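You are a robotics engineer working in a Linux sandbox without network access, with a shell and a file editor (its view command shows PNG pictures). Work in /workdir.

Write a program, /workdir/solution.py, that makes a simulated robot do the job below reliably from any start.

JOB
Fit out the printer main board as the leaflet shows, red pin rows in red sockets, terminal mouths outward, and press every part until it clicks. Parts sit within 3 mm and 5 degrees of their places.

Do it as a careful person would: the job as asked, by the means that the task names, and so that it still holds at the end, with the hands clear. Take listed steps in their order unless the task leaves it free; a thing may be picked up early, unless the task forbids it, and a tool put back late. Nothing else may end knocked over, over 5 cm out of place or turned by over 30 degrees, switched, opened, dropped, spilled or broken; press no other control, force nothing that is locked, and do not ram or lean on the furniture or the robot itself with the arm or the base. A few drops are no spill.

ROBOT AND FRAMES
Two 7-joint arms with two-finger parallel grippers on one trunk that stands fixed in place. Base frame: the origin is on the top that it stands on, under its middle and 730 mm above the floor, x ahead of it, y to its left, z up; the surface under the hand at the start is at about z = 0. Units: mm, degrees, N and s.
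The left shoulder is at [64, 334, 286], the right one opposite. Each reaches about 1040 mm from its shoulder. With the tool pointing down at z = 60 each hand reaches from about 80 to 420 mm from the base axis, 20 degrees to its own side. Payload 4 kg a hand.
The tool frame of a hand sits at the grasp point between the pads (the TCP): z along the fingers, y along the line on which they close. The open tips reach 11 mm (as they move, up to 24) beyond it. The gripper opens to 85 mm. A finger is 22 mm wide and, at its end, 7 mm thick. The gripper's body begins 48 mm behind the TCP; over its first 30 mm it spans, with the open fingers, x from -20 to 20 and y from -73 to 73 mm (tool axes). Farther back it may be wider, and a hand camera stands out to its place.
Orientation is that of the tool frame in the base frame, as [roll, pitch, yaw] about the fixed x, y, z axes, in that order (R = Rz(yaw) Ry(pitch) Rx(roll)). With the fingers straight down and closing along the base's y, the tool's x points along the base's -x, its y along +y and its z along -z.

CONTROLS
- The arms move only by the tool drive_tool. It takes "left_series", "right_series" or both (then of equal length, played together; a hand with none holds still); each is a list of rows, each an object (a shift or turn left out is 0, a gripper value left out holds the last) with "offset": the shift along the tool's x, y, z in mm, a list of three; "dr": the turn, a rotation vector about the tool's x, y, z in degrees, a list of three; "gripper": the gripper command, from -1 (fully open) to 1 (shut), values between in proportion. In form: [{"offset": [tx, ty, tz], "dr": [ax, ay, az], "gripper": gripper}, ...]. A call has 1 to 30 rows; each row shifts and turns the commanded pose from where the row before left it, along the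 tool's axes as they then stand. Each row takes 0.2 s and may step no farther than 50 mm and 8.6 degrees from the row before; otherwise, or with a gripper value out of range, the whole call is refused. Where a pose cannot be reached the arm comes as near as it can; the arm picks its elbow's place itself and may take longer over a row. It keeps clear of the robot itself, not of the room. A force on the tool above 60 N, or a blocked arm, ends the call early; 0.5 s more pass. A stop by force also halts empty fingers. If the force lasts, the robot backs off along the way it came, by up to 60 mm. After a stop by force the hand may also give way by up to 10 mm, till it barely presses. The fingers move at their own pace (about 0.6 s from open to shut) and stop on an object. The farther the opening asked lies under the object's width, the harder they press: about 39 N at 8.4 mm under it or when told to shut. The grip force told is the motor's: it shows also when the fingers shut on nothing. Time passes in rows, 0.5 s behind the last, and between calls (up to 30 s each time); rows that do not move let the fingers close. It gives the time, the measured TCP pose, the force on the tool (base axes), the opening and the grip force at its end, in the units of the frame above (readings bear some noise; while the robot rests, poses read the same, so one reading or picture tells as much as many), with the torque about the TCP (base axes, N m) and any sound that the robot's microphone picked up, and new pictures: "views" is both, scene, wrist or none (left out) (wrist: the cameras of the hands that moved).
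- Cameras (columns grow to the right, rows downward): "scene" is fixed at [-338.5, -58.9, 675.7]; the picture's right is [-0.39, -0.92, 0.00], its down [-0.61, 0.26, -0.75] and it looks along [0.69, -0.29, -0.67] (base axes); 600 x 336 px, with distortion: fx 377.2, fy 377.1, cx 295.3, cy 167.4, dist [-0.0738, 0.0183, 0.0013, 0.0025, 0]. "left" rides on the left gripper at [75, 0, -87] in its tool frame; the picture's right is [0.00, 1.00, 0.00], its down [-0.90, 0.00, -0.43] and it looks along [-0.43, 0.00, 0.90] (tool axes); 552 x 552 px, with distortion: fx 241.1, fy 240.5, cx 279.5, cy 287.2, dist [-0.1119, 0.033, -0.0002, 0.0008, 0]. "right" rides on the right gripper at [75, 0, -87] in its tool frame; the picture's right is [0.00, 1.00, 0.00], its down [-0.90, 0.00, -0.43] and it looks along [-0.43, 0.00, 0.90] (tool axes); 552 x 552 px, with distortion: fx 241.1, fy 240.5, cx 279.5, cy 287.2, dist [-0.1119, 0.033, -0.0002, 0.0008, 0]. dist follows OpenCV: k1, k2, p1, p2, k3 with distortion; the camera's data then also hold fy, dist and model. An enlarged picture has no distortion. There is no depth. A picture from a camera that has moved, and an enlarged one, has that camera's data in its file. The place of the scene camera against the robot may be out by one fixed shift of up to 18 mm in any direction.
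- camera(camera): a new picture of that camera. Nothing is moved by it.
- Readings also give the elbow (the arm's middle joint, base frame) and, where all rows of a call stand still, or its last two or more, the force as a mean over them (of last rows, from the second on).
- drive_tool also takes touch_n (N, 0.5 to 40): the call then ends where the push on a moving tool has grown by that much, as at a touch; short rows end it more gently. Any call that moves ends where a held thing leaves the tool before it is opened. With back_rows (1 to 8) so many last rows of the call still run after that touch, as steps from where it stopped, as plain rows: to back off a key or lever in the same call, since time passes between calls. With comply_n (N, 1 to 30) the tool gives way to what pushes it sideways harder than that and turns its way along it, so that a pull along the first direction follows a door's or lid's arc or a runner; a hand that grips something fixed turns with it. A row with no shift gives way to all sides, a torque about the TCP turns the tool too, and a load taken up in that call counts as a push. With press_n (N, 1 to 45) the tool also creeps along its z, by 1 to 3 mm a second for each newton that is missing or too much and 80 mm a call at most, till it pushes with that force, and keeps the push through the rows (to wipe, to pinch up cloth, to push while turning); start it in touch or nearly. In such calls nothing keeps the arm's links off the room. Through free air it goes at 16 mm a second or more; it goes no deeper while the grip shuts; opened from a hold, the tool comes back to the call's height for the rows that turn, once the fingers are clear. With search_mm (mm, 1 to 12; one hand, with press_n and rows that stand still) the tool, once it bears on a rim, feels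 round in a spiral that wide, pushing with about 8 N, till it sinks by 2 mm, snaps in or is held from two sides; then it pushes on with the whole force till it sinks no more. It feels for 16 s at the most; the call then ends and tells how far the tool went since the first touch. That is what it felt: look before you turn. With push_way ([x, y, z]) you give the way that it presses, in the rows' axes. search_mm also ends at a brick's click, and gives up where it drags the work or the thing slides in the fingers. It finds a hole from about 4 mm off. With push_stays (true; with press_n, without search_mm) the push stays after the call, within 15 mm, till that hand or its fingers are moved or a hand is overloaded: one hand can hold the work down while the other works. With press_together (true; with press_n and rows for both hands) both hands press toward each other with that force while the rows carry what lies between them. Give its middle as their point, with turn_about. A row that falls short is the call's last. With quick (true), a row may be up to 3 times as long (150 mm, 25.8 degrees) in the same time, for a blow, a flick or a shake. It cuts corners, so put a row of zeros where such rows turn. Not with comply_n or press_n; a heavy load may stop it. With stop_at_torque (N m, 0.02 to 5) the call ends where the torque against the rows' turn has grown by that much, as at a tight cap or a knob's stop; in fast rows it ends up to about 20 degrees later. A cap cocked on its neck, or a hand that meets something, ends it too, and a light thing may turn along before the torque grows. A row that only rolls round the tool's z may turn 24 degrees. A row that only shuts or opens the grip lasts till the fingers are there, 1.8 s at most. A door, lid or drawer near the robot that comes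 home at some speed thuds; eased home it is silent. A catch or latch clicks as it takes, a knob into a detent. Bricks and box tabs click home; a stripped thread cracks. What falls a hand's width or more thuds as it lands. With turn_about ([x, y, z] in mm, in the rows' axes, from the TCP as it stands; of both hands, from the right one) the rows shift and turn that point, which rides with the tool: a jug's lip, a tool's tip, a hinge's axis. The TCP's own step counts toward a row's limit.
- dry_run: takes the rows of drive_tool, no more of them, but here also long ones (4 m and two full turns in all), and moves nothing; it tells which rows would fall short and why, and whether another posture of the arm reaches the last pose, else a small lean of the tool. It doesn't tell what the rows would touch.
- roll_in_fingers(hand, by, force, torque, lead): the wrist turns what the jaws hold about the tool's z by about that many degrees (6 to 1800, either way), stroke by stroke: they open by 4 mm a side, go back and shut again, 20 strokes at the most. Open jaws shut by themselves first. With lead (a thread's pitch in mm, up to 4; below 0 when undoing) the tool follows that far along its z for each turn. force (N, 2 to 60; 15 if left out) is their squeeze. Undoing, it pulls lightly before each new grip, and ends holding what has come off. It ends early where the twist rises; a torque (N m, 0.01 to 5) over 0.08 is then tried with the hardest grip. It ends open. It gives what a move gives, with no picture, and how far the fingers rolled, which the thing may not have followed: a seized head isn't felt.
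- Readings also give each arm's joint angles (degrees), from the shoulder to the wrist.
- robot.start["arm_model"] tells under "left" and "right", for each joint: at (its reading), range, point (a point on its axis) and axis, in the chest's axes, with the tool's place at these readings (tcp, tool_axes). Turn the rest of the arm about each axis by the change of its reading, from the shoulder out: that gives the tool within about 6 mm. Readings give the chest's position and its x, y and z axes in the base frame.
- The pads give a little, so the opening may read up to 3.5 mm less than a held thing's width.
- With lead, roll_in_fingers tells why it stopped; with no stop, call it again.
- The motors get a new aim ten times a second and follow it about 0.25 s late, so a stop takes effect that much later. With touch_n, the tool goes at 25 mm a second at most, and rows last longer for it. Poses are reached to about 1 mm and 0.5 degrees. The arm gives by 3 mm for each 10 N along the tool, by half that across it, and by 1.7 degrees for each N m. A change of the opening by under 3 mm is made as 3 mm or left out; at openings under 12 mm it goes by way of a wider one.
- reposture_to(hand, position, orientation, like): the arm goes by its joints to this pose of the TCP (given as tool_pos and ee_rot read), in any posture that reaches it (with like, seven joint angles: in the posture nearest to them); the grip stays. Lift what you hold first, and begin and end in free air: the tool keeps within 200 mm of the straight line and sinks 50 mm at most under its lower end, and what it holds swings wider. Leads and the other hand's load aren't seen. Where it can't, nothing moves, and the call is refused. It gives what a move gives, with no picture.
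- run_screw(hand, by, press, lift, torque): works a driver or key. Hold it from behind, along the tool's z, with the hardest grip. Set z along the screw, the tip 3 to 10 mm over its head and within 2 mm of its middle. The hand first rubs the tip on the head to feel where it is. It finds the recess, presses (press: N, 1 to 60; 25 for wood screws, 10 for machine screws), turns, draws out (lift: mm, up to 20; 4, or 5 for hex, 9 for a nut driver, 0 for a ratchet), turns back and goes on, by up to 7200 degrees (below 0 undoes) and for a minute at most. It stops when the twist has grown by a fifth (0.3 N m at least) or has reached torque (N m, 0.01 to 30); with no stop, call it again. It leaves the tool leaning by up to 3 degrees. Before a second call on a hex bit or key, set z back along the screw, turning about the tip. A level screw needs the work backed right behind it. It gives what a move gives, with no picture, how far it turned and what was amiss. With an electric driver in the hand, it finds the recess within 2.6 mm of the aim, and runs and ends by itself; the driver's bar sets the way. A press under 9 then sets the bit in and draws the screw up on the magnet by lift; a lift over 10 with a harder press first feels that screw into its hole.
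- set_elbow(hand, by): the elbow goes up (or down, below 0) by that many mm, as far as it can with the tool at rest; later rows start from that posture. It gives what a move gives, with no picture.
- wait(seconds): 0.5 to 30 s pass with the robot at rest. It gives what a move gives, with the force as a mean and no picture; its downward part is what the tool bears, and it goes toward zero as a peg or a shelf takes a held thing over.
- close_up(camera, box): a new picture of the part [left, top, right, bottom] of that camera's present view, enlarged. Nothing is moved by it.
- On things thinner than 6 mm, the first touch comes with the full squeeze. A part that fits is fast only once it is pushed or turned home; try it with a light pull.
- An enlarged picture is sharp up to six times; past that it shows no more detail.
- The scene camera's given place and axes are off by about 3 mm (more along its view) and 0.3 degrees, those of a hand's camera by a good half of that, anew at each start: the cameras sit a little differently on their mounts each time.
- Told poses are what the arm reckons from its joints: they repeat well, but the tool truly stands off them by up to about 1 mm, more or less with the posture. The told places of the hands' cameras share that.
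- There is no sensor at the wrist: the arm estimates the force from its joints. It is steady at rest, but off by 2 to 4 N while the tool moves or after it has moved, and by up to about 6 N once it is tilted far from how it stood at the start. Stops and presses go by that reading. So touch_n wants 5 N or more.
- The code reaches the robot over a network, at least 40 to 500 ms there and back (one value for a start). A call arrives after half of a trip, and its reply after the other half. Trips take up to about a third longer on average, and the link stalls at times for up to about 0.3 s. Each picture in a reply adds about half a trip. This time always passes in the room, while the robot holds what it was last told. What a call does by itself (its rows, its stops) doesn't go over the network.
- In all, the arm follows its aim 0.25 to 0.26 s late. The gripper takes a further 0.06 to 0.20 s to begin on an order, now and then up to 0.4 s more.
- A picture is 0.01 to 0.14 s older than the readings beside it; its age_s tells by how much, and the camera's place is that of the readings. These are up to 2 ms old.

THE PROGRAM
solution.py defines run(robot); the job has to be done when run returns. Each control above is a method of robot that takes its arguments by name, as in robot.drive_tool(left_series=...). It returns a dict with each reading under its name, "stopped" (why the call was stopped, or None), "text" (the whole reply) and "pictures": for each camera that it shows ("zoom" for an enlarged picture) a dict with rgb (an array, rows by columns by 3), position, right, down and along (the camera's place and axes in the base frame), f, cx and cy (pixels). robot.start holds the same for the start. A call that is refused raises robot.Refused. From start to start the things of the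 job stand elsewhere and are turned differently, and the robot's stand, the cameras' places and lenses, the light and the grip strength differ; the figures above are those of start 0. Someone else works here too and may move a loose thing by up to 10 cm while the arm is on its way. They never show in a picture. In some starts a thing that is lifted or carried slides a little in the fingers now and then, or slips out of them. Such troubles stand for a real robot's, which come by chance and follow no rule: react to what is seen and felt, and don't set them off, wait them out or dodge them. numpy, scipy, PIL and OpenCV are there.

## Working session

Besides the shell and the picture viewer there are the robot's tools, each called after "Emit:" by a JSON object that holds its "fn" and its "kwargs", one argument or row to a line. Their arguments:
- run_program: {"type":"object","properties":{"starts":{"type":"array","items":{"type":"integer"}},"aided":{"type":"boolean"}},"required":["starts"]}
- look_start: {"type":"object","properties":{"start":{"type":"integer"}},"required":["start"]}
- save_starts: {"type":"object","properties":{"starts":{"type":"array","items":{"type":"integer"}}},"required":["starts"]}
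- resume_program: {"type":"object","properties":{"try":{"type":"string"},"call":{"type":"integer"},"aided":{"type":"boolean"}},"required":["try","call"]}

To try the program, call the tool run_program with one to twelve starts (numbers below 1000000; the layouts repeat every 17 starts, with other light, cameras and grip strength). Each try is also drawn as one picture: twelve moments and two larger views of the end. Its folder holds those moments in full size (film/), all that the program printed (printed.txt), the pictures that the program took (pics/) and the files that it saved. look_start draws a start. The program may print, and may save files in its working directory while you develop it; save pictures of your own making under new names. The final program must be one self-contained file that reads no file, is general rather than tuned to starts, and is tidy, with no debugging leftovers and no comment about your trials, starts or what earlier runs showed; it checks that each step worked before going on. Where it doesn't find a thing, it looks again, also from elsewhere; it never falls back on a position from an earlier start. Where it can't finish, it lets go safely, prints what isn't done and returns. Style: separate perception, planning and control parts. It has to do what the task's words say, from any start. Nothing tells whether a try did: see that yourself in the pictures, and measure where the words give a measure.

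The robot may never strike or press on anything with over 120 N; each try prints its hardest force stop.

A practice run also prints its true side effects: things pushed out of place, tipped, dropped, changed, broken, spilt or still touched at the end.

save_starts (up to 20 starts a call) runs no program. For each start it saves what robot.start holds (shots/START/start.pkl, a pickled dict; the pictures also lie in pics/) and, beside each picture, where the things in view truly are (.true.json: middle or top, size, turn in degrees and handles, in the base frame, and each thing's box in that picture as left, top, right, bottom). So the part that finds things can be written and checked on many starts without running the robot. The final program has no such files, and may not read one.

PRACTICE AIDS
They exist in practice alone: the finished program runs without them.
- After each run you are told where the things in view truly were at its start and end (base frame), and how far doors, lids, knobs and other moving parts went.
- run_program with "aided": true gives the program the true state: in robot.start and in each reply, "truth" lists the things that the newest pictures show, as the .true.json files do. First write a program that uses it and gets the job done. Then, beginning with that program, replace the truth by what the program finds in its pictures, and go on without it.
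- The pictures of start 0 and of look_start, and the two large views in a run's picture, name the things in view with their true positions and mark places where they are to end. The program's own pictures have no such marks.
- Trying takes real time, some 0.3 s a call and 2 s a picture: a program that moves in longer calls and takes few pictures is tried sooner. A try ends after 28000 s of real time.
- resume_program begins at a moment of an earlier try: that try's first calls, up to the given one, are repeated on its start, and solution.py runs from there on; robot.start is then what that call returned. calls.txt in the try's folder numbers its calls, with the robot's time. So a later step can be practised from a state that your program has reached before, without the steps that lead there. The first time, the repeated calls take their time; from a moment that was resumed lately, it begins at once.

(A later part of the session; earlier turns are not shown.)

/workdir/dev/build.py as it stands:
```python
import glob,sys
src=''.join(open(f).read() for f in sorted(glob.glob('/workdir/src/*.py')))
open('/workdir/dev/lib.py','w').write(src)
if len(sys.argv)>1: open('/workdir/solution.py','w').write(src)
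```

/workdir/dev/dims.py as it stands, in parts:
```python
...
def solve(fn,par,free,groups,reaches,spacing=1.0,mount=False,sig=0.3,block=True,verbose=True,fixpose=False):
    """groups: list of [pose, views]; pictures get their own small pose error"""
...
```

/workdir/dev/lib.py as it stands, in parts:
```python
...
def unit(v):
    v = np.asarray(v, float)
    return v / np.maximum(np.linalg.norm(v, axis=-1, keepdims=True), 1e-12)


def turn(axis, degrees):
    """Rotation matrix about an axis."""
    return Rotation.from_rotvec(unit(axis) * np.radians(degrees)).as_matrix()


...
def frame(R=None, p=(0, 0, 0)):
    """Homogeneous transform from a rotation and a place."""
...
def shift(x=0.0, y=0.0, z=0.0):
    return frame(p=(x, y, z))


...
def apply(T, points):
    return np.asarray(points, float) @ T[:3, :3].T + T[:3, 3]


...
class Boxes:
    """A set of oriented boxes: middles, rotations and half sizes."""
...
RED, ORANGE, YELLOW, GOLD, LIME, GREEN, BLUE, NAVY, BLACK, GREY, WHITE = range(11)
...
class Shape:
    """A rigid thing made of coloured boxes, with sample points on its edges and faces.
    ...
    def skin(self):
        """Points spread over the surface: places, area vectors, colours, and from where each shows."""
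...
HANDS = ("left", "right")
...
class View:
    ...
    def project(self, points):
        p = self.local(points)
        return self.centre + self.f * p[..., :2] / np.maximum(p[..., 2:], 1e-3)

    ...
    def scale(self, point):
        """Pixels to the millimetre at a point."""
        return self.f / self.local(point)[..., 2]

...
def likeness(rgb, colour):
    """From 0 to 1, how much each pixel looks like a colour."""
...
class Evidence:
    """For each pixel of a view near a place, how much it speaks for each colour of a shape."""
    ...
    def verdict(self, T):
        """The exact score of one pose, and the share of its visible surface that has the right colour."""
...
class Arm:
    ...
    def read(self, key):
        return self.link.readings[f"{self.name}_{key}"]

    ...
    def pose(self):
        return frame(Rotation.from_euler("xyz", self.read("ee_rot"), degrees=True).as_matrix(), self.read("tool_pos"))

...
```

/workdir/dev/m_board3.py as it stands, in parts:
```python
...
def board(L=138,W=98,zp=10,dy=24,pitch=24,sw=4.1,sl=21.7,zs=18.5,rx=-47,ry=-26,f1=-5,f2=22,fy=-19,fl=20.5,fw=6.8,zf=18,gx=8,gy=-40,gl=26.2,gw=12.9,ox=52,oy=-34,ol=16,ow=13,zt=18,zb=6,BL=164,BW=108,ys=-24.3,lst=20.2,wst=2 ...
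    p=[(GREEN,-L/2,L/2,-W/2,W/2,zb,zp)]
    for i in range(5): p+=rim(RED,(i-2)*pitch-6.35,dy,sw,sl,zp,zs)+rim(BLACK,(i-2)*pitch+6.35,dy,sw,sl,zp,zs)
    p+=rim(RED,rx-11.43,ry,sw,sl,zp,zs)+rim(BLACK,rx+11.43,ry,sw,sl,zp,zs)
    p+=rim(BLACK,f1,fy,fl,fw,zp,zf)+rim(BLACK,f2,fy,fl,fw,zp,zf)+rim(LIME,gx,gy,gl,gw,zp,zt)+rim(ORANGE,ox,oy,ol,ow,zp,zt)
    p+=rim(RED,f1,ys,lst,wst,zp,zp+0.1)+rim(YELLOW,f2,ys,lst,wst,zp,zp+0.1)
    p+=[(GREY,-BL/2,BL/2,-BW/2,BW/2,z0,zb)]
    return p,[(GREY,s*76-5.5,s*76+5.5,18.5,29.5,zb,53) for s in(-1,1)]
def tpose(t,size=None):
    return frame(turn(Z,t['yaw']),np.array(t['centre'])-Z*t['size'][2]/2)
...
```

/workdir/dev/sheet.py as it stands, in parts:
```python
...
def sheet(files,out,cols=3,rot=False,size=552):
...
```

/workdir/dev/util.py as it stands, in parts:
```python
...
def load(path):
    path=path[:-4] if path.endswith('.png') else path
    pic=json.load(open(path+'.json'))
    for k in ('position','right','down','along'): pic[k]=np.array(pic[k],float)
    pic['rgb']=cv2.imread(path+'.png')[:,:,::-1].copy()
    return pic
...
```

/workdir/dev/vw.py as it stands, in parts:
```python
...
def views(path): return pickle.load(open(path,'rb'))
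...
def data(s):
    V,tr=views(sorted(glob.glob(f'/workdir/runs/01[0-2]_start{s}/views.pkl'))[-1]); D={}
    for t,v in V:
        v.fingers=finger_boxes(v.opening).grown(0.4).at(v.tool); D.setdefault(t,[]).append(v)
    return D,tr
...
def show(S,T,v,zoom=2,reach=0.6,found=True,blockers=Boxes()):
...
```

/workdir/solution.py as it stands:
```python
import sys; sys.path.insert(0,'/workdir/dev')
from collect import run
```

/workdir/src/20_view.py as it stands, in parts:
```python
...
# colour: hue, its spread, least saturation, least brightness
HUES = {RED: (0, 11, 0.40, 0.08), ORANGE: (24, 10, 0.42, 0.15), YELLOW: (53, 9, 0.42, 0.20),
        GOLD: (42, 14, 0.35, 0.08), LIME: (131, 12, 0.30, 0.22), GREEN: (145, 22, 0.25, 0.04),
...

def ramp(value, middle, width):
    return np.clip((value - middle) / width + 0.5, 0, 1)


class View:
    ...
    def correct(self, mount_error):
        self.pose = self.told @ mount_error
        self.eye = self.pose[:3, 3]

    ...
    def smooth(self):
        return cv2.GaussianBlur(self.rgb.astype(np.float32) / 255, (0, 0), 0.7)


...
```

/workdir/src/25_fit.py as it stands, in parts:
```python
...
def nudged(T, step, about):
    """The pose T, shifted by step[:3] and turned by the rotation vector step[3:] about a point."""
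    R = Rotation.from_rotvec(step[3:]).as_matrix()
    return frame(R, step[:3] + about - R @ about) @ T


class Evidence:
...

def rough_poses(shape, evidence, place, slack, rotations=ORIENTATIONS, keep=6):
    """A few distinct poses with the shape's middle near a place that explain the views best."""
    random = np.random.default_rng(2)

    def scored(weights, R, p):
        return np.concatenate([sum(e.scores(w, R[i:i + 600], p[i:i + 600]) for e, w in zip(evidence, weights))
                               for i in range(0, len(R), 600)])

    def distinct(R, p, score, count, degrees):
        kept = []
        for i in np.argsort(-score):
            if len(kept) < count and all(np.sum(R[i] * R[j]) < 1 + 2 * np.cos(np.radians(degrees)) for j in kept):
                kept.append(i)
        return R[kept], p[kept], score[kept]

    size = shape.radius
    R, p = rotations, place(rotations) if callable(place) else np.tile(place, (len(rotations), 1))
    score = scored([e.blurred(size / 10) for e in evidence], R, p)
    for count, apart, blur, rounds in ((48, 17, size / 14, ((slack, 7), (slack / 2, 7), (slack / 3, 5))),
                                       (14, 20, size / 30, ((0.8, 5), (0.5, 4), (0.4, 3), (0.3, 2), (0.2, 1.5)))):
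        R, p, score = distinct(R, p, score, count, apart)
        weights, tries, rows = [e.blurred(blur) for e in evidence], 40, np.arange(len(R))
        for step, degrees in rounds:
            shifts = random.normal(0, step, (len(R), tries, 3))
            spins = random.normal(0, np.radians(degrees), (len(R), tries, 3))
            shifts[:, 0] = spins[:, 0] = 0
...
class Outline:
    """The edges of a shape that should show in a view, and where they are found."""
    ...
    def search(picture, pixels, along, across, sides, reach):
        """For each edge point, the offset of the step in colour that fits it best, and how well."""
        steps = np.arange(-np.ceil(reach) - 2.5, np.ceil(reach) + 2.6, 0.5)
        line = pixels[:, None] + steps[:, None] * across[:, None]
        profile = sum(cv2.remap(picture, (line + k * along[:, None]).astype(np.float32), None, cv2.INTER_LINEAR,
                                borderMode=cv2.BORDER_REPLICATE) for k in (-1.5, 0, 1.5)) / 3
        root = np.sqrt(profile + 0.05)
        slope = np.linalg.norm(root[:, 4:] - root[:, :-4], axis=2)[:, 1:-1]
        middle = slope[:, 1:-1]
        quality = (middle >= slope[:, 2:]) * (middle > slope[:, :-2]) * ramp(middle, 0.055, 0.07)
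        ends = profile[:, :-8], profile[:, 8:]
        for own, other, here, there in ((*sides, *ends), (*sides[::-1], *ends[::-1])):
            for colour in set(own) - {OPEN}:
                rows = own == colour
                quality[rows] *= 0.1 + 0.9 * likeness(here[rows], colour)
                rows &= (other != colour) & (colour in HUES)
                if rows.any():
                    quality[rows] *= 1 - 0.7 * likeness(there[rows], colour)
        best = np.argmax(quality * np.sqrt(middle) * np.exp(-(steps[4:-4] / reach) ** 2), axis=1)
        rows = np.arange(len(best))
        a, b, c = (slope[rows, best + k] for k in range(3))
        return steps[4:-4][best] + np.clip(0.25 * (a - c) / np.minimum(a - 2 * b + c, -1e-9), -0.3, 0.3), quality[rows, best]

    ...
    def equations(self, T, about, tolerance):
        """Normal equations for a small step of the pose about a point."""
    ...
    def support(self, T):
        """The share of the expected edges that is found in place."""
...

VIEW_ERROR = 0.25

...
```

```bash
cd /workdir && export OMP_NUM_THREADS=1 && python3 - <<'EOF'
import re
s=open('src/25_fit.py').read()
a=s.index('def rough_poses'); b=s.index('    def scored(weights')
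s=s[:a]+'''def rough_poses(shape, evidence, R, p, slack, keep=6):
    """From many rotations and places of the shape's middle, a few distinct poses that explain the views best."""
    random = np.random.default_rng(2)

'''+s[b:]
s=s.replace('''    R, p = rotations, place(rotations) if callable(place) else np.tile(place, (len(rotations), 1))
''','')
old=s[s.index("        best = np.argmax(quality * np.sqrt(middle)"):s.index("        rows = np.arange(len(best))")]
s=s.replace(old,'''        worth, steps = quality * np.sqrt(middle), steps[4:-4]
        shifts = np.array(list(itertools.product(np.linspace(-reach, reach, 13), repeat=2)))
        near = np.max(worth[:, None] * np.exp(-((steps - steps[:, None]) / max(reach / 4, 0.7)) ** 2), axis=2)
        columns = np.clip(np.round((across @ shifts.T - steps[0]) * 2), 0, len(steps) - 1).astype(int)
        votes = np.take_along_axis(near, columns, axis=1).sum(axis=0)
        common = across @ shifts[np.argmax(votes * np.exp(-np.sum(shifts ** 2, axis=1) / (3 * reach) ** 2))]
        best = np.argmax(worth * np.exp(-((steps - common[:, None]) / max(reach * 0.7, 1.5)) ** 2), axis=1)
''').replace("return steps[4:-4][best] +","return steps[best] +")
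a=s.index('VIEW_ERROR = 0.25')
s=s[:a]+'''def weight_of(millimetres, degrees):
    """The 6 x 6 weight of a step of a pose that is known to so much along and about each axis."""
    return np.diag(np.concatenate([np.broadcast_to(millimetres, 3), np.radians(np.broadcast_to(degrees, 3))]) ** -2.0)


def step_between(Ta, Tb, point):
    """The step from one pose to another about a point that rides with them."""
    return np.concatenate([apply(Tb, point) - apply(Ta, point),
                           Rotation.from_matrix(Tb[:3, :3] @ Ta[:3, :3].T).as_rotvec()])


VIEW_WEIGHT = weight_of(0.25, 0.12)         # how well a camera's pose is known from one picture to the next


class Fit:
    """A pose fitted to the edges in some views, with its weight and the share of the edges that agree.

    A prior is a pose with the weight of a step away from it.
    """

    def __init__(self, shape, T, views, reaches=(1.2, 0.7, 0.4), blockers=Boxes(), prior=None):
        pictures = [view.smooth() for view in views]
        for reach in reaches:
            outlines = [Outline(shape, T, view, picture, reach, view.fingers + blockers)
                        for view, picture in zip(views, pictures)]
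            for tolerance in (reach, reach / 2, reach / 3):
                about = apply(T, shape.middle)
                A, b = np.zeros((6, 6)), np.zeros(6)
                for outline in outlines:
                    H, g = outline.equations(T, about, tolerance)
                    give = H @ np.linalg.inv(H + VIEW_WEIGHT)
                    A, b = A + H - give @ H, b + g - give @ g
                self.weight = A
                if prior is not None:
                    A, b = A + prior[1], b + prior[1] @ step_between(T, prior[0], shape.middle)
                damping = weight_of(4 * reach, np.degrees(4 * reach / shape.radius))
                T = nudged(T, np.linalg.solve(A + damping, b), about)
        expected = [outline.expected for outline in outlines]
        self.pose = T
        self.support = float(np.dot([outline.support(T) for outline in outlines], expected) / max(sum(expected), 8))


def mount_error(shape, views, fits):
    """How a hand's camera sits off its told place, from the poses that one thing seems to have in its views."""
    first = fits[0].pose
    middle = apply(first, shape.middle)
    A, b = np.zeros((12, 12)), np.zeros(12)
    A[6:, 6:] = weight_of(1.5, 0.2)
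    for view, fit in zip(views, fits):
        R = view.pose[:3, :3]
        J = np.hstack([np.eye(6), -np.block([[R, np.cross(R.T, middle - view.eye).T], [np.zeros((3, 3)), R]])])
        A, b = A + J.T @ fit.weight @ J, b + J.T @ fit.weight @ step_between(first, fit.pose, shape.middle)
    return nudged(np.eye(4), np.linalg.solve(A, b)[6:], np.zeros(3))
'''
open('src/25_fit.py','w').write(s)
s=open('src/20_view.py').read()
a=s.index('HUES = {'); b=s.index('def ramp')
s=s[:a]+'''HUES = {RED: (0, 11, 0.32, 0.07), ORANGE: (22, 10, 0.28, 0.12), YELLOW: (53, 9, 0.36, 0.20),
        GOLD: (42, 14, 0.33, 0.08), LIME: (131, 12, 0.30, 0.16), GREEN: (140, 22, 0.17, 0.04),
        BLUE: (217, 14, 0.50, 0.08), NAVY: (225, 16, 0.34, 0.08)}


'''+s[b:]
open('src/20_view.py','w').write(s)
EOF
python3 dev/build.py; cat > dev/t_board.py <<'EOF'
from m_board3 import *
sh,va=board(); 
S=Shape(sh[:-1],sh[-1:]+va,1.5)
cal={}
for s in STARTS:
    D,tr=data(s); t=[t for t in tr if t['name']=='printer main board'][-1]; T0=tpose(t)
    if t['tilt']:
        c=[Fit(S,frame(turn(turn(Z,a)@X,7)@T0[:3,:3],t['centre'])@shift(0,0,-26.5),D['board'],(5,3,2,1)) for a in range(0,360,45)]; T0=max(c,key=lambda f:f.support).pose
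    for h in HANDS:
        vs=[v for v in D['board'] if v.hand==h]; t0=time.time()
        fs=[Fit(S,T0,[v],(4,2,1,0.6,0.4),prior=(T0,weight_of(3,(0.5,0.5,2)))) for v in vs]
        E=mount_error(S,vs,fs)
        for v in vs: v.correct(E)
        F=Fit(S,T0,vs,(2,1,0.6,0.4)); f2=[Fit(S,F.pose,[v],(0.8,0.5,0.4)) for v in vs]
        st=np.array([step_between(F.pose,f.pose,S.middle) for f in f2])
        print(s,h[0],'E',E[:3,3],eul(E),'T',F.pose[:3,3],eul(F.pose),'sup %.2f %.2f'%(F.support,min(f.support for f in fs)),'res %.2f %.2f'%(np.linalg.norm(st[:,:3],axis=1).max(),np.degrees(np.abs(st[:,3:]).max())))
        cal[s,h]=(E,F.pose)
pickle.dump(cal,open('dev/cal.pkl','wb'))
EOF
python3 dev/t_board.py
```

```text
0 l E [-0.2   0.91 -0.56] [ 0.08  0.02 -0.01] T [ 263.07 -247.87   12.48] [  0.08  -0.   -44.94] sup 0.43 0.31 res 0.32 0.24
0 r E [-1.43  0.13  1.6 ] [-0.06  0.06 -0.02] T [ 263.32 -247.97   10.75] [  0.13   0.13 -45.04] sup 0.46 0.40 res 0.38 0.17
1 l E [-2.88 -0.03 -3.36] [-0.01 -0.04  0.01] T [ 261.87 -248.33   11.13] [ -0.06   0.02 -44.95] sup 0.31 0.24 res 0.59 0.36
1 r E [1.12 0.46 0.52] [-0.07  0.14 -0.01] T [ 262.68 -248.25   12.41] [ -0.14  -0.11 -45.08] sup 0.29 0.27 res 0.39 0.25
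2 l E [-1.28 -0.76 -0.04] [ 0.27 -0.1  -0.06] T [ 262.18 -249.84   12.57] [  0.05  -0.11 -45.06] sup 0.37 0.27 res 0.27 0.66
2 r E [ 0.6   0.43 -0.13] [-0.06 -0.   -0.01] T [ 263.   -249.28   12.95] [  0.06  -0.01 -45.13] sup 0.47 0.37 res 0.19 0.10
3 l E [-1.04  0.73  0.05] [-0.07  0.01  0.04] T [ 263.94 -249.71   12.44] [  0.24  -0.01 -45.12] sup 0.49 0.44 res 0.23 0.12
3 r E [0.07 0.9  0.26] [ 0.01 -0.06 -0.12] T [ 263.42 -249.47   12.08] [ -0.04  -0.07 -45.04] sup 0.43 0.35 res 0.43 0.34
4 l E [-0.06 -0.33 -0.16] [-0.05 -0.01  0.08] T [ 257.58 -238.6    12.5 ] [  0.07   0.   -46.06] sup 0.26 0.15 res 0.41 0.26
4 r E [ 0.12  1.79 -0.63] [-0.02  0.06 -0.03] T [ 256.5  -239.78   12.81] [ -0.23  -0.09 -46.1 ] sup 0.25 0.21 res 0.36 0.26
5 l E [1.9  1.62 2.06] [ 0.01 -0.02  0.  ] T [ 264.45 -247.97   12.62] [  0.06   0.08 -45.06] sup 0.37 0.27 res 0.41 0.21
5 r E [ 0.41  1.51 -1.  ] [-0.11 -0.01  0.26] T [ 263.44 -249.04   13.38] [  0.06   0.07 -45.12] sup 0.33 0.27 res 0.55 0.24
6 l E [-0.72  0.25  1.76] [-0.03 -0.12 -0.09] T [ 262.75 -249.93   13.39] [  0.09   0.08 -45.06] sup 0.39 0.27 res 0.32 0.33
6 r E [-1.43  0.95 -0.29] [ 0.11 -0.14  0.17] T [ 262.16 -249.17   13.2 ] [ -0.08  -0.07 -45.08] sup 0.36 0.34 res 0.57 0.24
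7 l E [0.44 1.64 0.77] [-0.04  0.1  -0.01] T [ 270.95 -235.7    12.5 ] [  0.17  -0.09 -44.59] sup 0.41 0.31 res 0.34 0.33
7 r E [-1.2   0.37 -0.48] [-0.15  0.02  0.17] T [ 271.88 -235.16   12.21] [  0.15  -0.04 -44.66] sup 0.37 0.31 res 0.30 0.33
8 l E [-0.75 -0.07  2.17] [-0.06 -0.13 -0.12] T [ 263.79 -249.43   12.03] [  0.05  -0.01 -45.09] sup 0.39 0.24 res 0.27 0.16
8 r E [-1.44 -0.68  4.48] [-0.03 -0.04  0.19] T [ 263.38 -249.13   11.38] [  0.12   0.1  -45.3 ] sup 0.22 0.17 res 0.61 0.35
10 l E [ 0.59 -0.4   0.07] [0.05 0.05 0.02] T [ 262.48 -249.4    12.29] [  0.02   0.01 -45.03] sup 0.45 0.31 res 0.16 0.14
10 r E [ 0.87  0.63 -1.23] [-0.02  0.13 -0.09] T [ 262.37 -248.7    11.81] [ -0.01   0.09 -45.09] sup 0.43 0.38 res 0.33 0.11
11 l E [ 0.03  0.32 -1.14] [ 0.09 -0.    0.08] T [ 279.34 -195.04   12.44] [ -0.1    0.03 132.53] sup 0.50 0.45 res 0.39 0.12
11 r E [ 0.   -0.38 -1.94] [-0.02  0.06  0.16] T [ 279.29 -194.62   11.63] [ -0.14   0.09 132.46] sup 0.37 0.35 res 0.42 0.38
12 l E [0.45 0.85 1.26] [-0.01 -0.04 -0.1 ] T [ 262.64 -249.02   11.78] [  0.3    0.08 -44.92] sup 0.30 0.21 res 0.59 0.74
12 r E [ 0.07  0.55 -2.25] [-0.03 -0.07  0.26] T [ 262.33 -249.29   12.59] [ -0.14  -0.27 -45.02] sup 0.39 0.39 res 0.44 0.20
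13 l E [-0.89  1.35  0.64] [-0.17  0.05 -0.06] T [ 236.96 -447.78    7.08] [  6.64  -0.48 -40.63] sup 0.35 0.29 res 0.55 0.27
13 r E [-0.36  1.23 -2.12] [-0.06  0.01 -0.07] T [ 237.12 -448.17    6.7 ] [  6.69  -0.53 -40.71] sup 0.52 0.49 res 0.22 0.12
14 l E [-0.64 -0.24  1.04] [0.09 0.04 0.04] T [ 298.96 -230.45   12.31] [  0.06  -0.28 -45.47] sup 0.44 0.41 res 0.43 0.18
14 r E [ 0.33  0.84 -0.85] [-0.23  0.08 -0.16] T [ 298.38 -230.4    11.89] [ -0.08  -0.24 -45.22] sup 0.32 0.28 res 0.62 0.45
15 l E [-0.29  0.38  2.39] [0.09 0.07 0.06] T [ 262.97 -249.56   13.19] [  0.08  -0.09 -44.97] sup 0.42 0.31 res 0.23 0.30
15 r E [ 1.36 -1.46  1.51] [0.   0.14 0.16] T [ 262.88 -248.47   12.66] [  0.07   0.06 -45.05] sup 0.42 0.39 res 0.32 0.17
16 l E [ 0.59 -1.45 -1.1 ] [-0.01 -0.08 -0.06] T [ 205.77 -419.02    8.  ] [ -7.09  -0.14 133.77] sup 0.48 0.37 res 0.26 0.09
16 r E [-0.31 -0.81 -0.66] [-0.03  0.21  0.12] T [ 206.3  -418.92    6.56] [ -7.29  -0.1  133.83] sup 0.41 0.41 res 0.57 0.38
```

```bash
cd /workdir && export OMP_NUM_THREADS=1 && cat > dev/cat0.py <<'EOF'
from m_board3 import *
def block(colour,x,y,z0,z1,at=(0,0)): return (colour,at[0]-x/2,at[0]+x/2,at[1]-y/2,at[1]+y/2,z0,z1)
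def rows(dx,zh=6,zp=8.4,zt=10.0,hw=2.54,hl=20.32,pw=0.64,stub=1.2):
    p=[]
    for x,c in((-dx,RED),(dx,BLACK)):
        p+=[block(c,hw,hl,zh,zp,(x,0)),block(c,hw,hl,zt,zt+0.1,(x,0))]
        p+=[block(GOLD,pw,pw,0,zt+stub,(x,(i-3.5)*2.54)) for i in range(8)]
    return p
def driver(zh=6,zp=8.4,zt=10.0,W=15.24,L=20.32,hw=2.54,hl=20.32,pw=.64,stub=1.2,sw=9.4,sl=13,H=21.7):
    return rows(6.35,zh,zp,zt,hw,hl,pw,stub)+[block(WHITE,W,L,zp,zt),block(BLUE,sw,sl,zt,H)],[]
def radio(zh=6,zp=8.4,zt=10.1,W=25.6,L=33.8,cw=14,cl=17,H=13.1,cy=-0.5):
    return rows(11.43,zh,zp,zt)+[block(NAVY,W,L,zp,zt),block(NAVY,cw,cl,zt,H-0.1,(0,cy)),block(GREY,cw,cl,H-0.1,H,(0,cy))],[]
def terminal(c):
    n=4 if c==LIME else 2
    def f(L=24.1 if c==LIME else 13.9,W=12.5,H=20.8,pl=22.3 if c==LIME else 12,pw=8.8,zp=7,py=0,z0=0):
        return [block(c,L,W,zp,H),block(c,pl,pw,z0,zp,(0,py))],[]
    return f
def fuse(c):
    def f(L=19.1,W=5,H=19,zb=6.5,zc=17,CL=19.1,CW=6,b0=2,b1=7.4,bt=0.8):
        return [block(c,L,W,zb,zc),block(c,CL,CW,zc,H),(GREY,b0,b1,-bt/2,bt/2,0,zb),(GREY,-b1,-b0,-bt/2,bt/2,0,zb)],[]
    return f
def fan(L=40,H=14,r=6): return [block(BLACK,L,L,0,H)],[block(WHITE,2*r,2*r,H-1,H+0.02)]
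def bridge(L=164,W=48,zp=4.5,H=9,P=46.9,I=41.5):
    return [block(ORANGE,L,W,0,zp)]+[(ORANGE,s*I/2,s*P/2,-P/2,P/2,zp,H) for s in(-1,1)]+[(ORANGE,-P/2,P/2,s*I/2,s*P/2,zp,H) for s in(-1,1)],[block(GREY,28,28,-0.02,zp+0.02)]
FN={'driver':driver,'radio':radio,'red':fuse(RED),'yellow':fuse(YELLOW),'green':terminal(LIME),'orange':terminal(ORANGE),'fan':fan,'bridge':bridge}
MARKS={'driver':(BLUE,RED),'radio':(NAVY,),'red':(RED,),'yellow':(YELLOW,),'green':(LIME,),'orange':(ORANGE,),'fan':(BLACK,),'bridge':(ORANGE,)}
def spot(evidence,colour,guess,reach,size):
    steps=np.linspace(-reach,reach,17); grid=guess+np.array(list(itertools.product(steps,steps,steps*0.7)))
    worth=1
    for e in evidence:
        like=cv2.GaussianBlur(np.nan_to_num(e.likeness[colour]),(0,0),size*e.scale/e.grain)
        cells=np.clip(np.round((e.view.project(grid)-e.corner)/e.grain),0,200).astype(int)
        worth=worth*like[cells[:,1],cells[:,0]]
    i=np.argmax(worth*np.exp(-np.sum((grid-guess)**2,axis=1)/(2*reach)**2))
    return grid[i],worth[i]**(1/len(evidence))
def locate(name,S,vs,guess):
    ev=[Evidence(v,S,guess) for v in vs]; R=ORIENTATIONS
    if name in('bridge',): R=np.array([turn(Z,a) for a in range(0,180,4)])
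    Rs,ps=[],[]
    for c in MARKS[name]:
        pts=S.skin[0][S.skin[2]==c]; mid=pts.mean(0); size=np.sqrt(np.mean(np.sum((pts-mid)**2,1)))/2.5
        p,w=spot(ev,c,guess,14,min(size,8))
        if w>0.08: Rs.append(R); ps.append(p+R@(S.middle-mid))
    if not Rs: return None
    out=[]
    for T in rough_poses(S,ev,np.concatenate(Rs),np.concatenate(ps),2.0 if name!='bridge' else 6):
        f=Fit(S,T,vs,(1.5,1,.6,.4)); vd=np.array([e.verdict(f.pose) for e in ev]); f.score,f.like=vd[:,0].sum(),np.nanmean(vd[:,1]); out.append(f)
    return sorted(out,key=lambda f:-f.score*(0.5+f.support))
CAL=pickle.load(open('/workdir/dev/cal.pkl','rb'))
def cdata(s):
    D,tr=data(s)
    for vs in D.values():
        for v in vs: v.correct(CAL[s,v.hand][0])
    return D,tr
def kinds_of(t):
    return {'stepper driver':['driver'],'radio module':['radio'],'board fuse':['red','yellow'],'terminal block':['green' if t['size'][0]>20 else 'orange'],'fan bridge':['bridge'],'driver fan':['fan']}[t['name']]
if __name__=='__main__':
    SH={k:Shape(*f(),1.0 if k not in('bridge','fan') else 2.0) for k,f in FN.items()}; res=[]
    for s in map(int,sys.argv[1:]):
        D,tr=cdata(s)
        for tag,vs in D.items():
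            if not isinstance(tag,tuple) or len(vs)<2 or tag[0]=='orange cloth': continue
            t=[t for t in tr if (t['name'],tuple(t['centre']))==tag][0]; c=np.array(t['centre']); best=None; t0=time.time()
            for k in kinds_of(t):
                o=locate(k,SH[k],vs,c+np.random.default_rng(0).normal(0,3,3))
                if o and (best is None or o[0].score>best[1][0].score): best=(k,o)
            if best is None: print(s,tag,'none'); continue
            k,o=best; f=o[0]; m=apply(f.pose,SH[k].middle); tilt=np.degrees(np.arccos(f.pose[2,2]))
            res.append((s,tag,k,f.pose,f.score,f.like,f.support,m-c,tilt-t['tilt'],time.time()-t0))
    pickle.dump(res,open('dev/loc_%s.pkl'%sys.argv[1],'wb'))
EOF
time (python3 dev/cat0.py 0 1 2 3 4 5 6 7 > v/o1.txt 2>&1 &  python3 dev/cat0.py 8 10 11 12 13 14 15 16 > v/o2.txt 2>&1; wait); cat v/o1.txt v/o2.txt
cat > dev/rep0.py <<'EOF'
import pickle,numpy as np
np.set_printoptions(precision=2,suppress=True,linewidth=170)
res=pickle.load(open('dev/loc_0.pkl','rb'))+pickle.load(open('dev/loc_8.pkl','rb'))
for k in sorted({r[2] for r in res}):
    R=[r for r in res if r[2]==k]; good=[r for r in R if np.abs(r[7]).max()<2 and abs(r[8])<4]
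    a=np.array([[*r[4:7],*r[7],r[8],r[9]] for r in good]); print(k,len(good),len(R),'mean',a.mean(0),'min',a.min(0)[:3],'sd',a.std(0)[3:7])
    for r in R:
        if not any(r is g for g in good): print('   ',r[0],r[1][1],np.array(r[4:7]),r[7],round(r[8],1))
EOF
python3 dev/rep0.py
```

```text
4 ('stepper driver', (-17.0, -148.0, 12.0)) none
7 ('stepper driver', (16.0, -179.0, 7.0)) none
13 ('stepper driver', (60.0, -223.0, 11.0)) none
14 ('radio module', (198.0, -136.0, 19.0)) none
16 ('radio module', (207.0, -177.0, 19.0)) none
bridge 9 17 mean [20285.77     0.91     0.73     0.92    -0.56     0.21     0.77     0.41] min [18804.64     0.87     0.53] sd [0.51 0.89 0.43 1.09]
    5 (81.0, -180.0, 26.0) [20717.39     0.91     0.51] [ 3.   -1.32 -2.58] 8.1
    6 (81.0, -180.0, 26.0) [20181.16     0.93     0.49] [ 1.58 -2.81  1.69] 5.5
    7 (90.0, -168.0, 26.0) [18195.16     0.86     0.27] [ 5.59 -5.66 -3.09] 3.9
    10 (81.0, -180.0, 26.0) [20119.96     0.93     0.51] [ 3.54 -4.82 -2.66] 2.1
    11 (81.0, -180.0, 26.0) [19873.31     0.92     0.64] [ 4.58 -5.1  -0.21] 1.1
    12 (81.0, -180.0, 26.0) [18492.89     0.9      0.39] [ 3.46 -3.71  2.39] 7.3
    14 (116.0, -160.0, 26.0) [17593.2      0.87     0.47] [-0.03 -0.34 -3.67] 3.9
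    16 (81.0, -180.0, 26.0) [18858.71     0.83     0.57] [ 1.58 -0.86  2.48] 5.9
driver 65 78 mean [859.06   0.82   0.52   0.12  -0.09   0.83  -0.04   1.18] min [130.12   0.54   0.13] sd [0.87 0.81 0.69 0.97]
    1 (90.0, -81.0, 19.0) [44.15  0.51  0.04] [ 1.72  5.22 -4.22] -39.6
    2 (152.0, -77.0, 19.0) [652.45   0.76   0.25] [-0.21 -1.16  3.41] 0.1
    2 (156.0, -158.0, 19.0) [478.14   0.7    0.33] [-0.35 -0.93 -3.33] 2.0
    2 (253.0, -85.0, 12.0) [1135.7     0.9     0.61] [-0.57 -0.66  2.06] 0.2
    3 (173.0, 8.0, 9.0) [186.15   0.65   0.24] [ 2.2  -1.14 -0.47] -4.8
    4 (167.0, -50.0, 19.0) [30.98  0.48  0.05] [ 4.9  -4.05  0.38] -48.9
    7 (179.0, -56.0, 19.0) [602.18   0.76   0.46] [-1.09  3.34  0.15] 0.5
    10 (250.0, -69.0, 7.0) [703.81   0.75   0.28] [-0.03 -1.65  2.99] 2.3
    11 (137.0, -27.0, 19.0) [160.25   0.57   0.07] [ 5.88 -3.88 -4.11] -67.4
    11 (124.0, -134.0, 19.0) [554.39   0.73   0.3 ] [-1.03 -1.8   2.14] 1.9
    15 (86.0, -87.0, 19.0) [165.15   0.62   0.29] [ 2.03 -0.34  3.92] -2.6
    16 (178.0, -31.0, 19.0) [-16.07   0.52   0.13] [ 1.3   1.85 -3.64] 1.7
    16 (252.0, -126.0, 19.0) [160.82   0.57   0.09] [ 4.17 -2.88 -5.7 ] -97.3
fan 5 16 mean [2958.82    0.96    0.59   -0.62   -0.8    -0.94    0.92    0.56] min [2768.92    0.94    0.48] sd [0.41 0.48 0.64 0.35]
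    0 (227.0, -397.0, 15.0) [2875.68    0.97    0.44] [-0.7   2.03 -1.92] -1.4
    1 (277.0, -406.0, 19.0) [2089.85    0.92    0.35] [-1.28  1.16 -3.43] 167.8
    3 (232.0, -447.0, 7.0) [2619.62    0.89    0.28] [-0.24  1.28 -2.09] 175.4
    4 (260.0, -435.0, 15.0) [1871.      0.92    0.16] [ 3.02  4.75 -1.42] 153.8
    5 (170.0, -369.0, 7.0) [1639.86    0.8     0.11] [-2.32  0.59 -2.33] 137.5
    6 (357.0, -326.0, 19.0) [1085.94    0.92    0.21] [-1.34  5.78 -5.97] 147.6
    7 (244.0, -354.0, 19.0) [2262.8     0.89    0.24] [-0.78  1.97 -4.09] 155.9
    8 (301.0, -399.0, 19.0) [1976.81    0.92    0.34] [-0.09 -0.18 -2.6 ] 176.9
    10 (252.0, -395.0, 19.0) [2360.05    0.89    0.25] [-1.83  2.14 -3.56] 169.0
    12 (177.0, -390.0, 7.0) [2532.48    0.92    0.4 ] [-1.05 -0.71  0.01] 179.6
    13 (293.0, -370.0, 19.0) [1771.68    0.86    0.27] [-0.06 -1.03 -4.94] 17.8
green 10 16 mean [1936.45    0.92    0.53   -0.26   -0.2    -0.43   -0.5     0.62] min [958.98   0.72   0.34] sd [0.74 0.5  0.72 0.66]
    0 (303.0, -386.0, 19.0) [2073.85    0.95    0.61] [-0.55  0.37 -2.2 ] -0.4
    1 (209.0, -350.0, 19.0) [1779.58    0.87    0.28] [-1.94  0.52 -4.28] 1.7
    2 (416.0, -233.0, 11.0) [1238.59    0.89    0.54] [-0.34 -1.57 -0.6 ] -12.1
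    4 (250.0, -350.0, 19.0) [623.09   0.62   0.15] [-4.1  -3.06 -2.86] 39.3
    8 (366.0, -305.0, 19.0) [681.15   0.69   0.33] [-0.75 -1.99  0.76] -56.1
    11 (226.0, -337.0, 19.0) [2064.37    0.94    0.39] [ 0.25 -0.95 -0.53] -13.2
orange 13 16 mean [1356.85    0.98    0.54   -0.22   -0.28   -0.42    0.43    0.58] min [1038.93    0.93    0.41] sd [0.45 0.58 0.91 1.18]
    0 (339.0, -335.0, 19.0) [1353.74    0.95    0.51] [-0.61 -0.84 -2.82] 1.0
    8 (181.0, -398.0, 7.0) [1375.43    0.98    0.35] [-0.21 -1.44 -2.64] 1.1
    13 (165.0, -344.0, 7.0) [712.97   0.82   0.14] [10.8   6.21  8.62] 17.0
real	1m27.045s
user	2m43.689s
sys	0m3.493s
/workdir/dev/rep0.py:6: RuntimeWarning: Mean of empty slice.
  a=np.array([[*r[4:7],*r[7],r[8],r[9]] for r in good]); print(k,len(good),len(R),'mean',a.mean(0),'min',a.min(0)[:3],'sd',a.std(0)[3:7])
numpy/_core/_methods.py:144: RuntimeWarning: invalid value encountered in scalar divide
  ret = ret.dtype.type(ret / rcount)
Traceback (most recent call last):
  File "/workdir/dev/rep0.py", line 6, in <module>
    a=np.array([[*r[4:7],*r[7],r[8],r[9]] for r in good]); print(k,len(good),len(R),'mean',a.mean(0),'min',a.min(0)[:3],'sd',a.std(0)[3:7])
                                                                                                           ~~~~~^^^
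ValueError: zero-size array to reduction operation minimum which has no identity
```

```bash
cd /workdir && export OMP_NUM_THREADS=1 && cat > dev/see0.py <<'EOF'
from cat0 import *
res=pickle.load(open('dev/loc_0.pkl','rb'))+pickle.load(open('dev/loc_8.pkl','rb'))
ims=[]
for a in sys.argv[1:]:
    s,k,*x=a.split(','); r=[r for r in res if r[0]==int(s) and r[2]==k and (not x or r[1][1][0]==float(x[0]))][0]
    D,tr=cdata(int(s)); S=Shape(*FN[k]())
    for v in D[r[1]]:
        im=show(S,r[3],v,1.5,0.6,False); c=(v.project(np.array(r[1][1]))*1.5).astype(int); h=int(min(S.radius*1.35*v.scale(np.array(r[1][1]))*1.5,414))
        ims.append(cv2.getRectSubPix(im,(2*h,2*h),tuple(map(float,c))))
sheet(ims,'v/a.png',4,size=450)
EOF
python3 dev/see0.py 1,green 8,green 1,fan 0,radio 1,driver,90 2,driver,156
```

```text
(no output)
```

View /workdir/v/a.png

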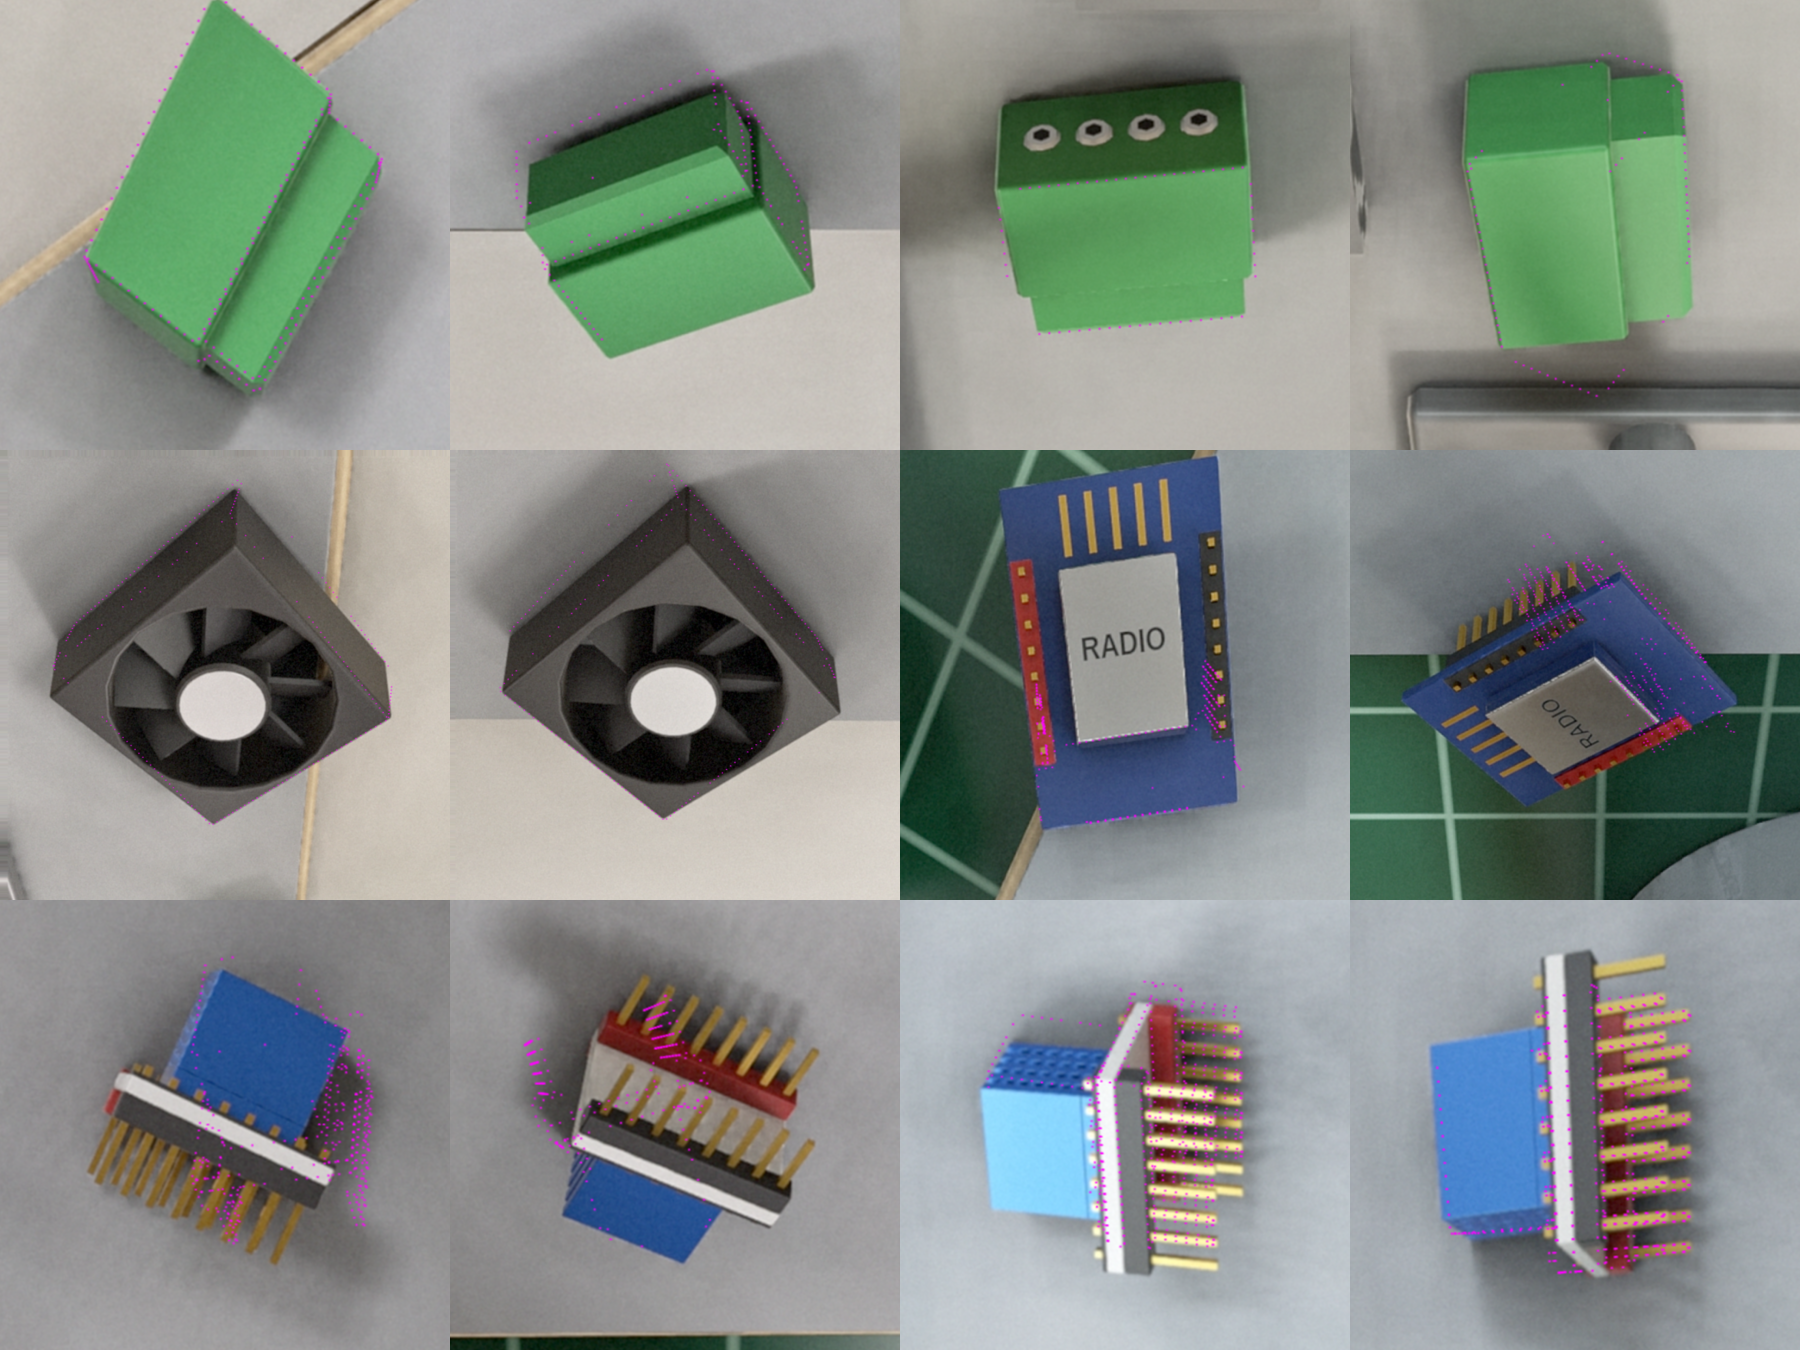

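```bash
cd /workdir && export OMP_NUM_THREADS=1 && cat > dev/dbg.py <<'EOF'
from cat0 import *
res=pickle.load(open('dev/loc_0.pkl','rb'))+pickle.load(open('dev/loc_8.pkl','rb'))
P=[]
for s in STARTS:
    D,tr=cdata(s)
    for tag,vs in D.items():
        if isinstance(tag,tuple) and len(vs)==2:
            c=np.array(tag[1]); a,b=[unit(v.eye-c) for v in vs]; P.append((round(np.degrees(np.arccos(a@b))),s,tag[0][-6:],vs[0].hand[0]+vs[1].hand[0]))
print(np.percentile([p[0] for p in P],[0,5,10,25,50,75,100])); print([p for p in P if p[0]<30])
for s,k,x in((1,'driver',90),(0,'radio',None),(1,'green',None),(8,'green',None)):
    r=[r for r in res if r[0]==s and r[2]==k and (not x or r[1][1][0]==x)][0]; D,tr=cdata(s); vs=D[r[1]]; S=Shape(*FN[k]()); c=np.array(r[1][1])
    guess=c+np.random.default_rng(0).normal(0,3,3); ev=[Evidence(v,S,guess) for v in vs]
    print(k,[(v.hand,e.scale,e.grain) for v,e in zip(vs,ev)])
    for col in MARKS[k]:
        pts=S.skin[0][S.skin[2]==col]; mid=pts.mean(0); size=np.sqrt(np.mean(np.sum((pts-mid)**2,1)))/2.5
        p,w=spot(ev,col,guess,14,size); print('  ',col,p-c,w,size)
EOF
python3 dev/dbg.py
```

```text
[28.  34.  38.6 42.  45.  53.  61. ]
[(28, 3, 'd fuse', 'rr')]
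driver [('left', 7.381717867965689, 2.320422787420212), ('left', 7.547063848548071, 2.3723988434026166)]
   6 [-3.12  6.6   4.37] 0.7907763 2.8904518555170116
   0 [-6.62 -5.65 -6.65] 0.11843818 2.6911667200849543
radio [('left', 6.8400694284220265, 2.940601455133047), ('left', 7.66681544740307, 3.296026289907269)]
   7 [-1.37 -9.15 -0.53] 0.64552605 5.279720964110366
green [('left', 6.66724083766834, 2.28025485030131), ('left', 7.50741257528378, 2.5676009543988005)]
   4 [ 0.38 -0.4   1.92] 0.94417775 4.762044799949754
green [('right', 7.52263262736872, 2.572806345719367), ('right', 7.5762731072722005, 2.5911518603708483)]
   4 [ 3.88 -2.15  3.15] 0.66102713 4.762044799949754
```

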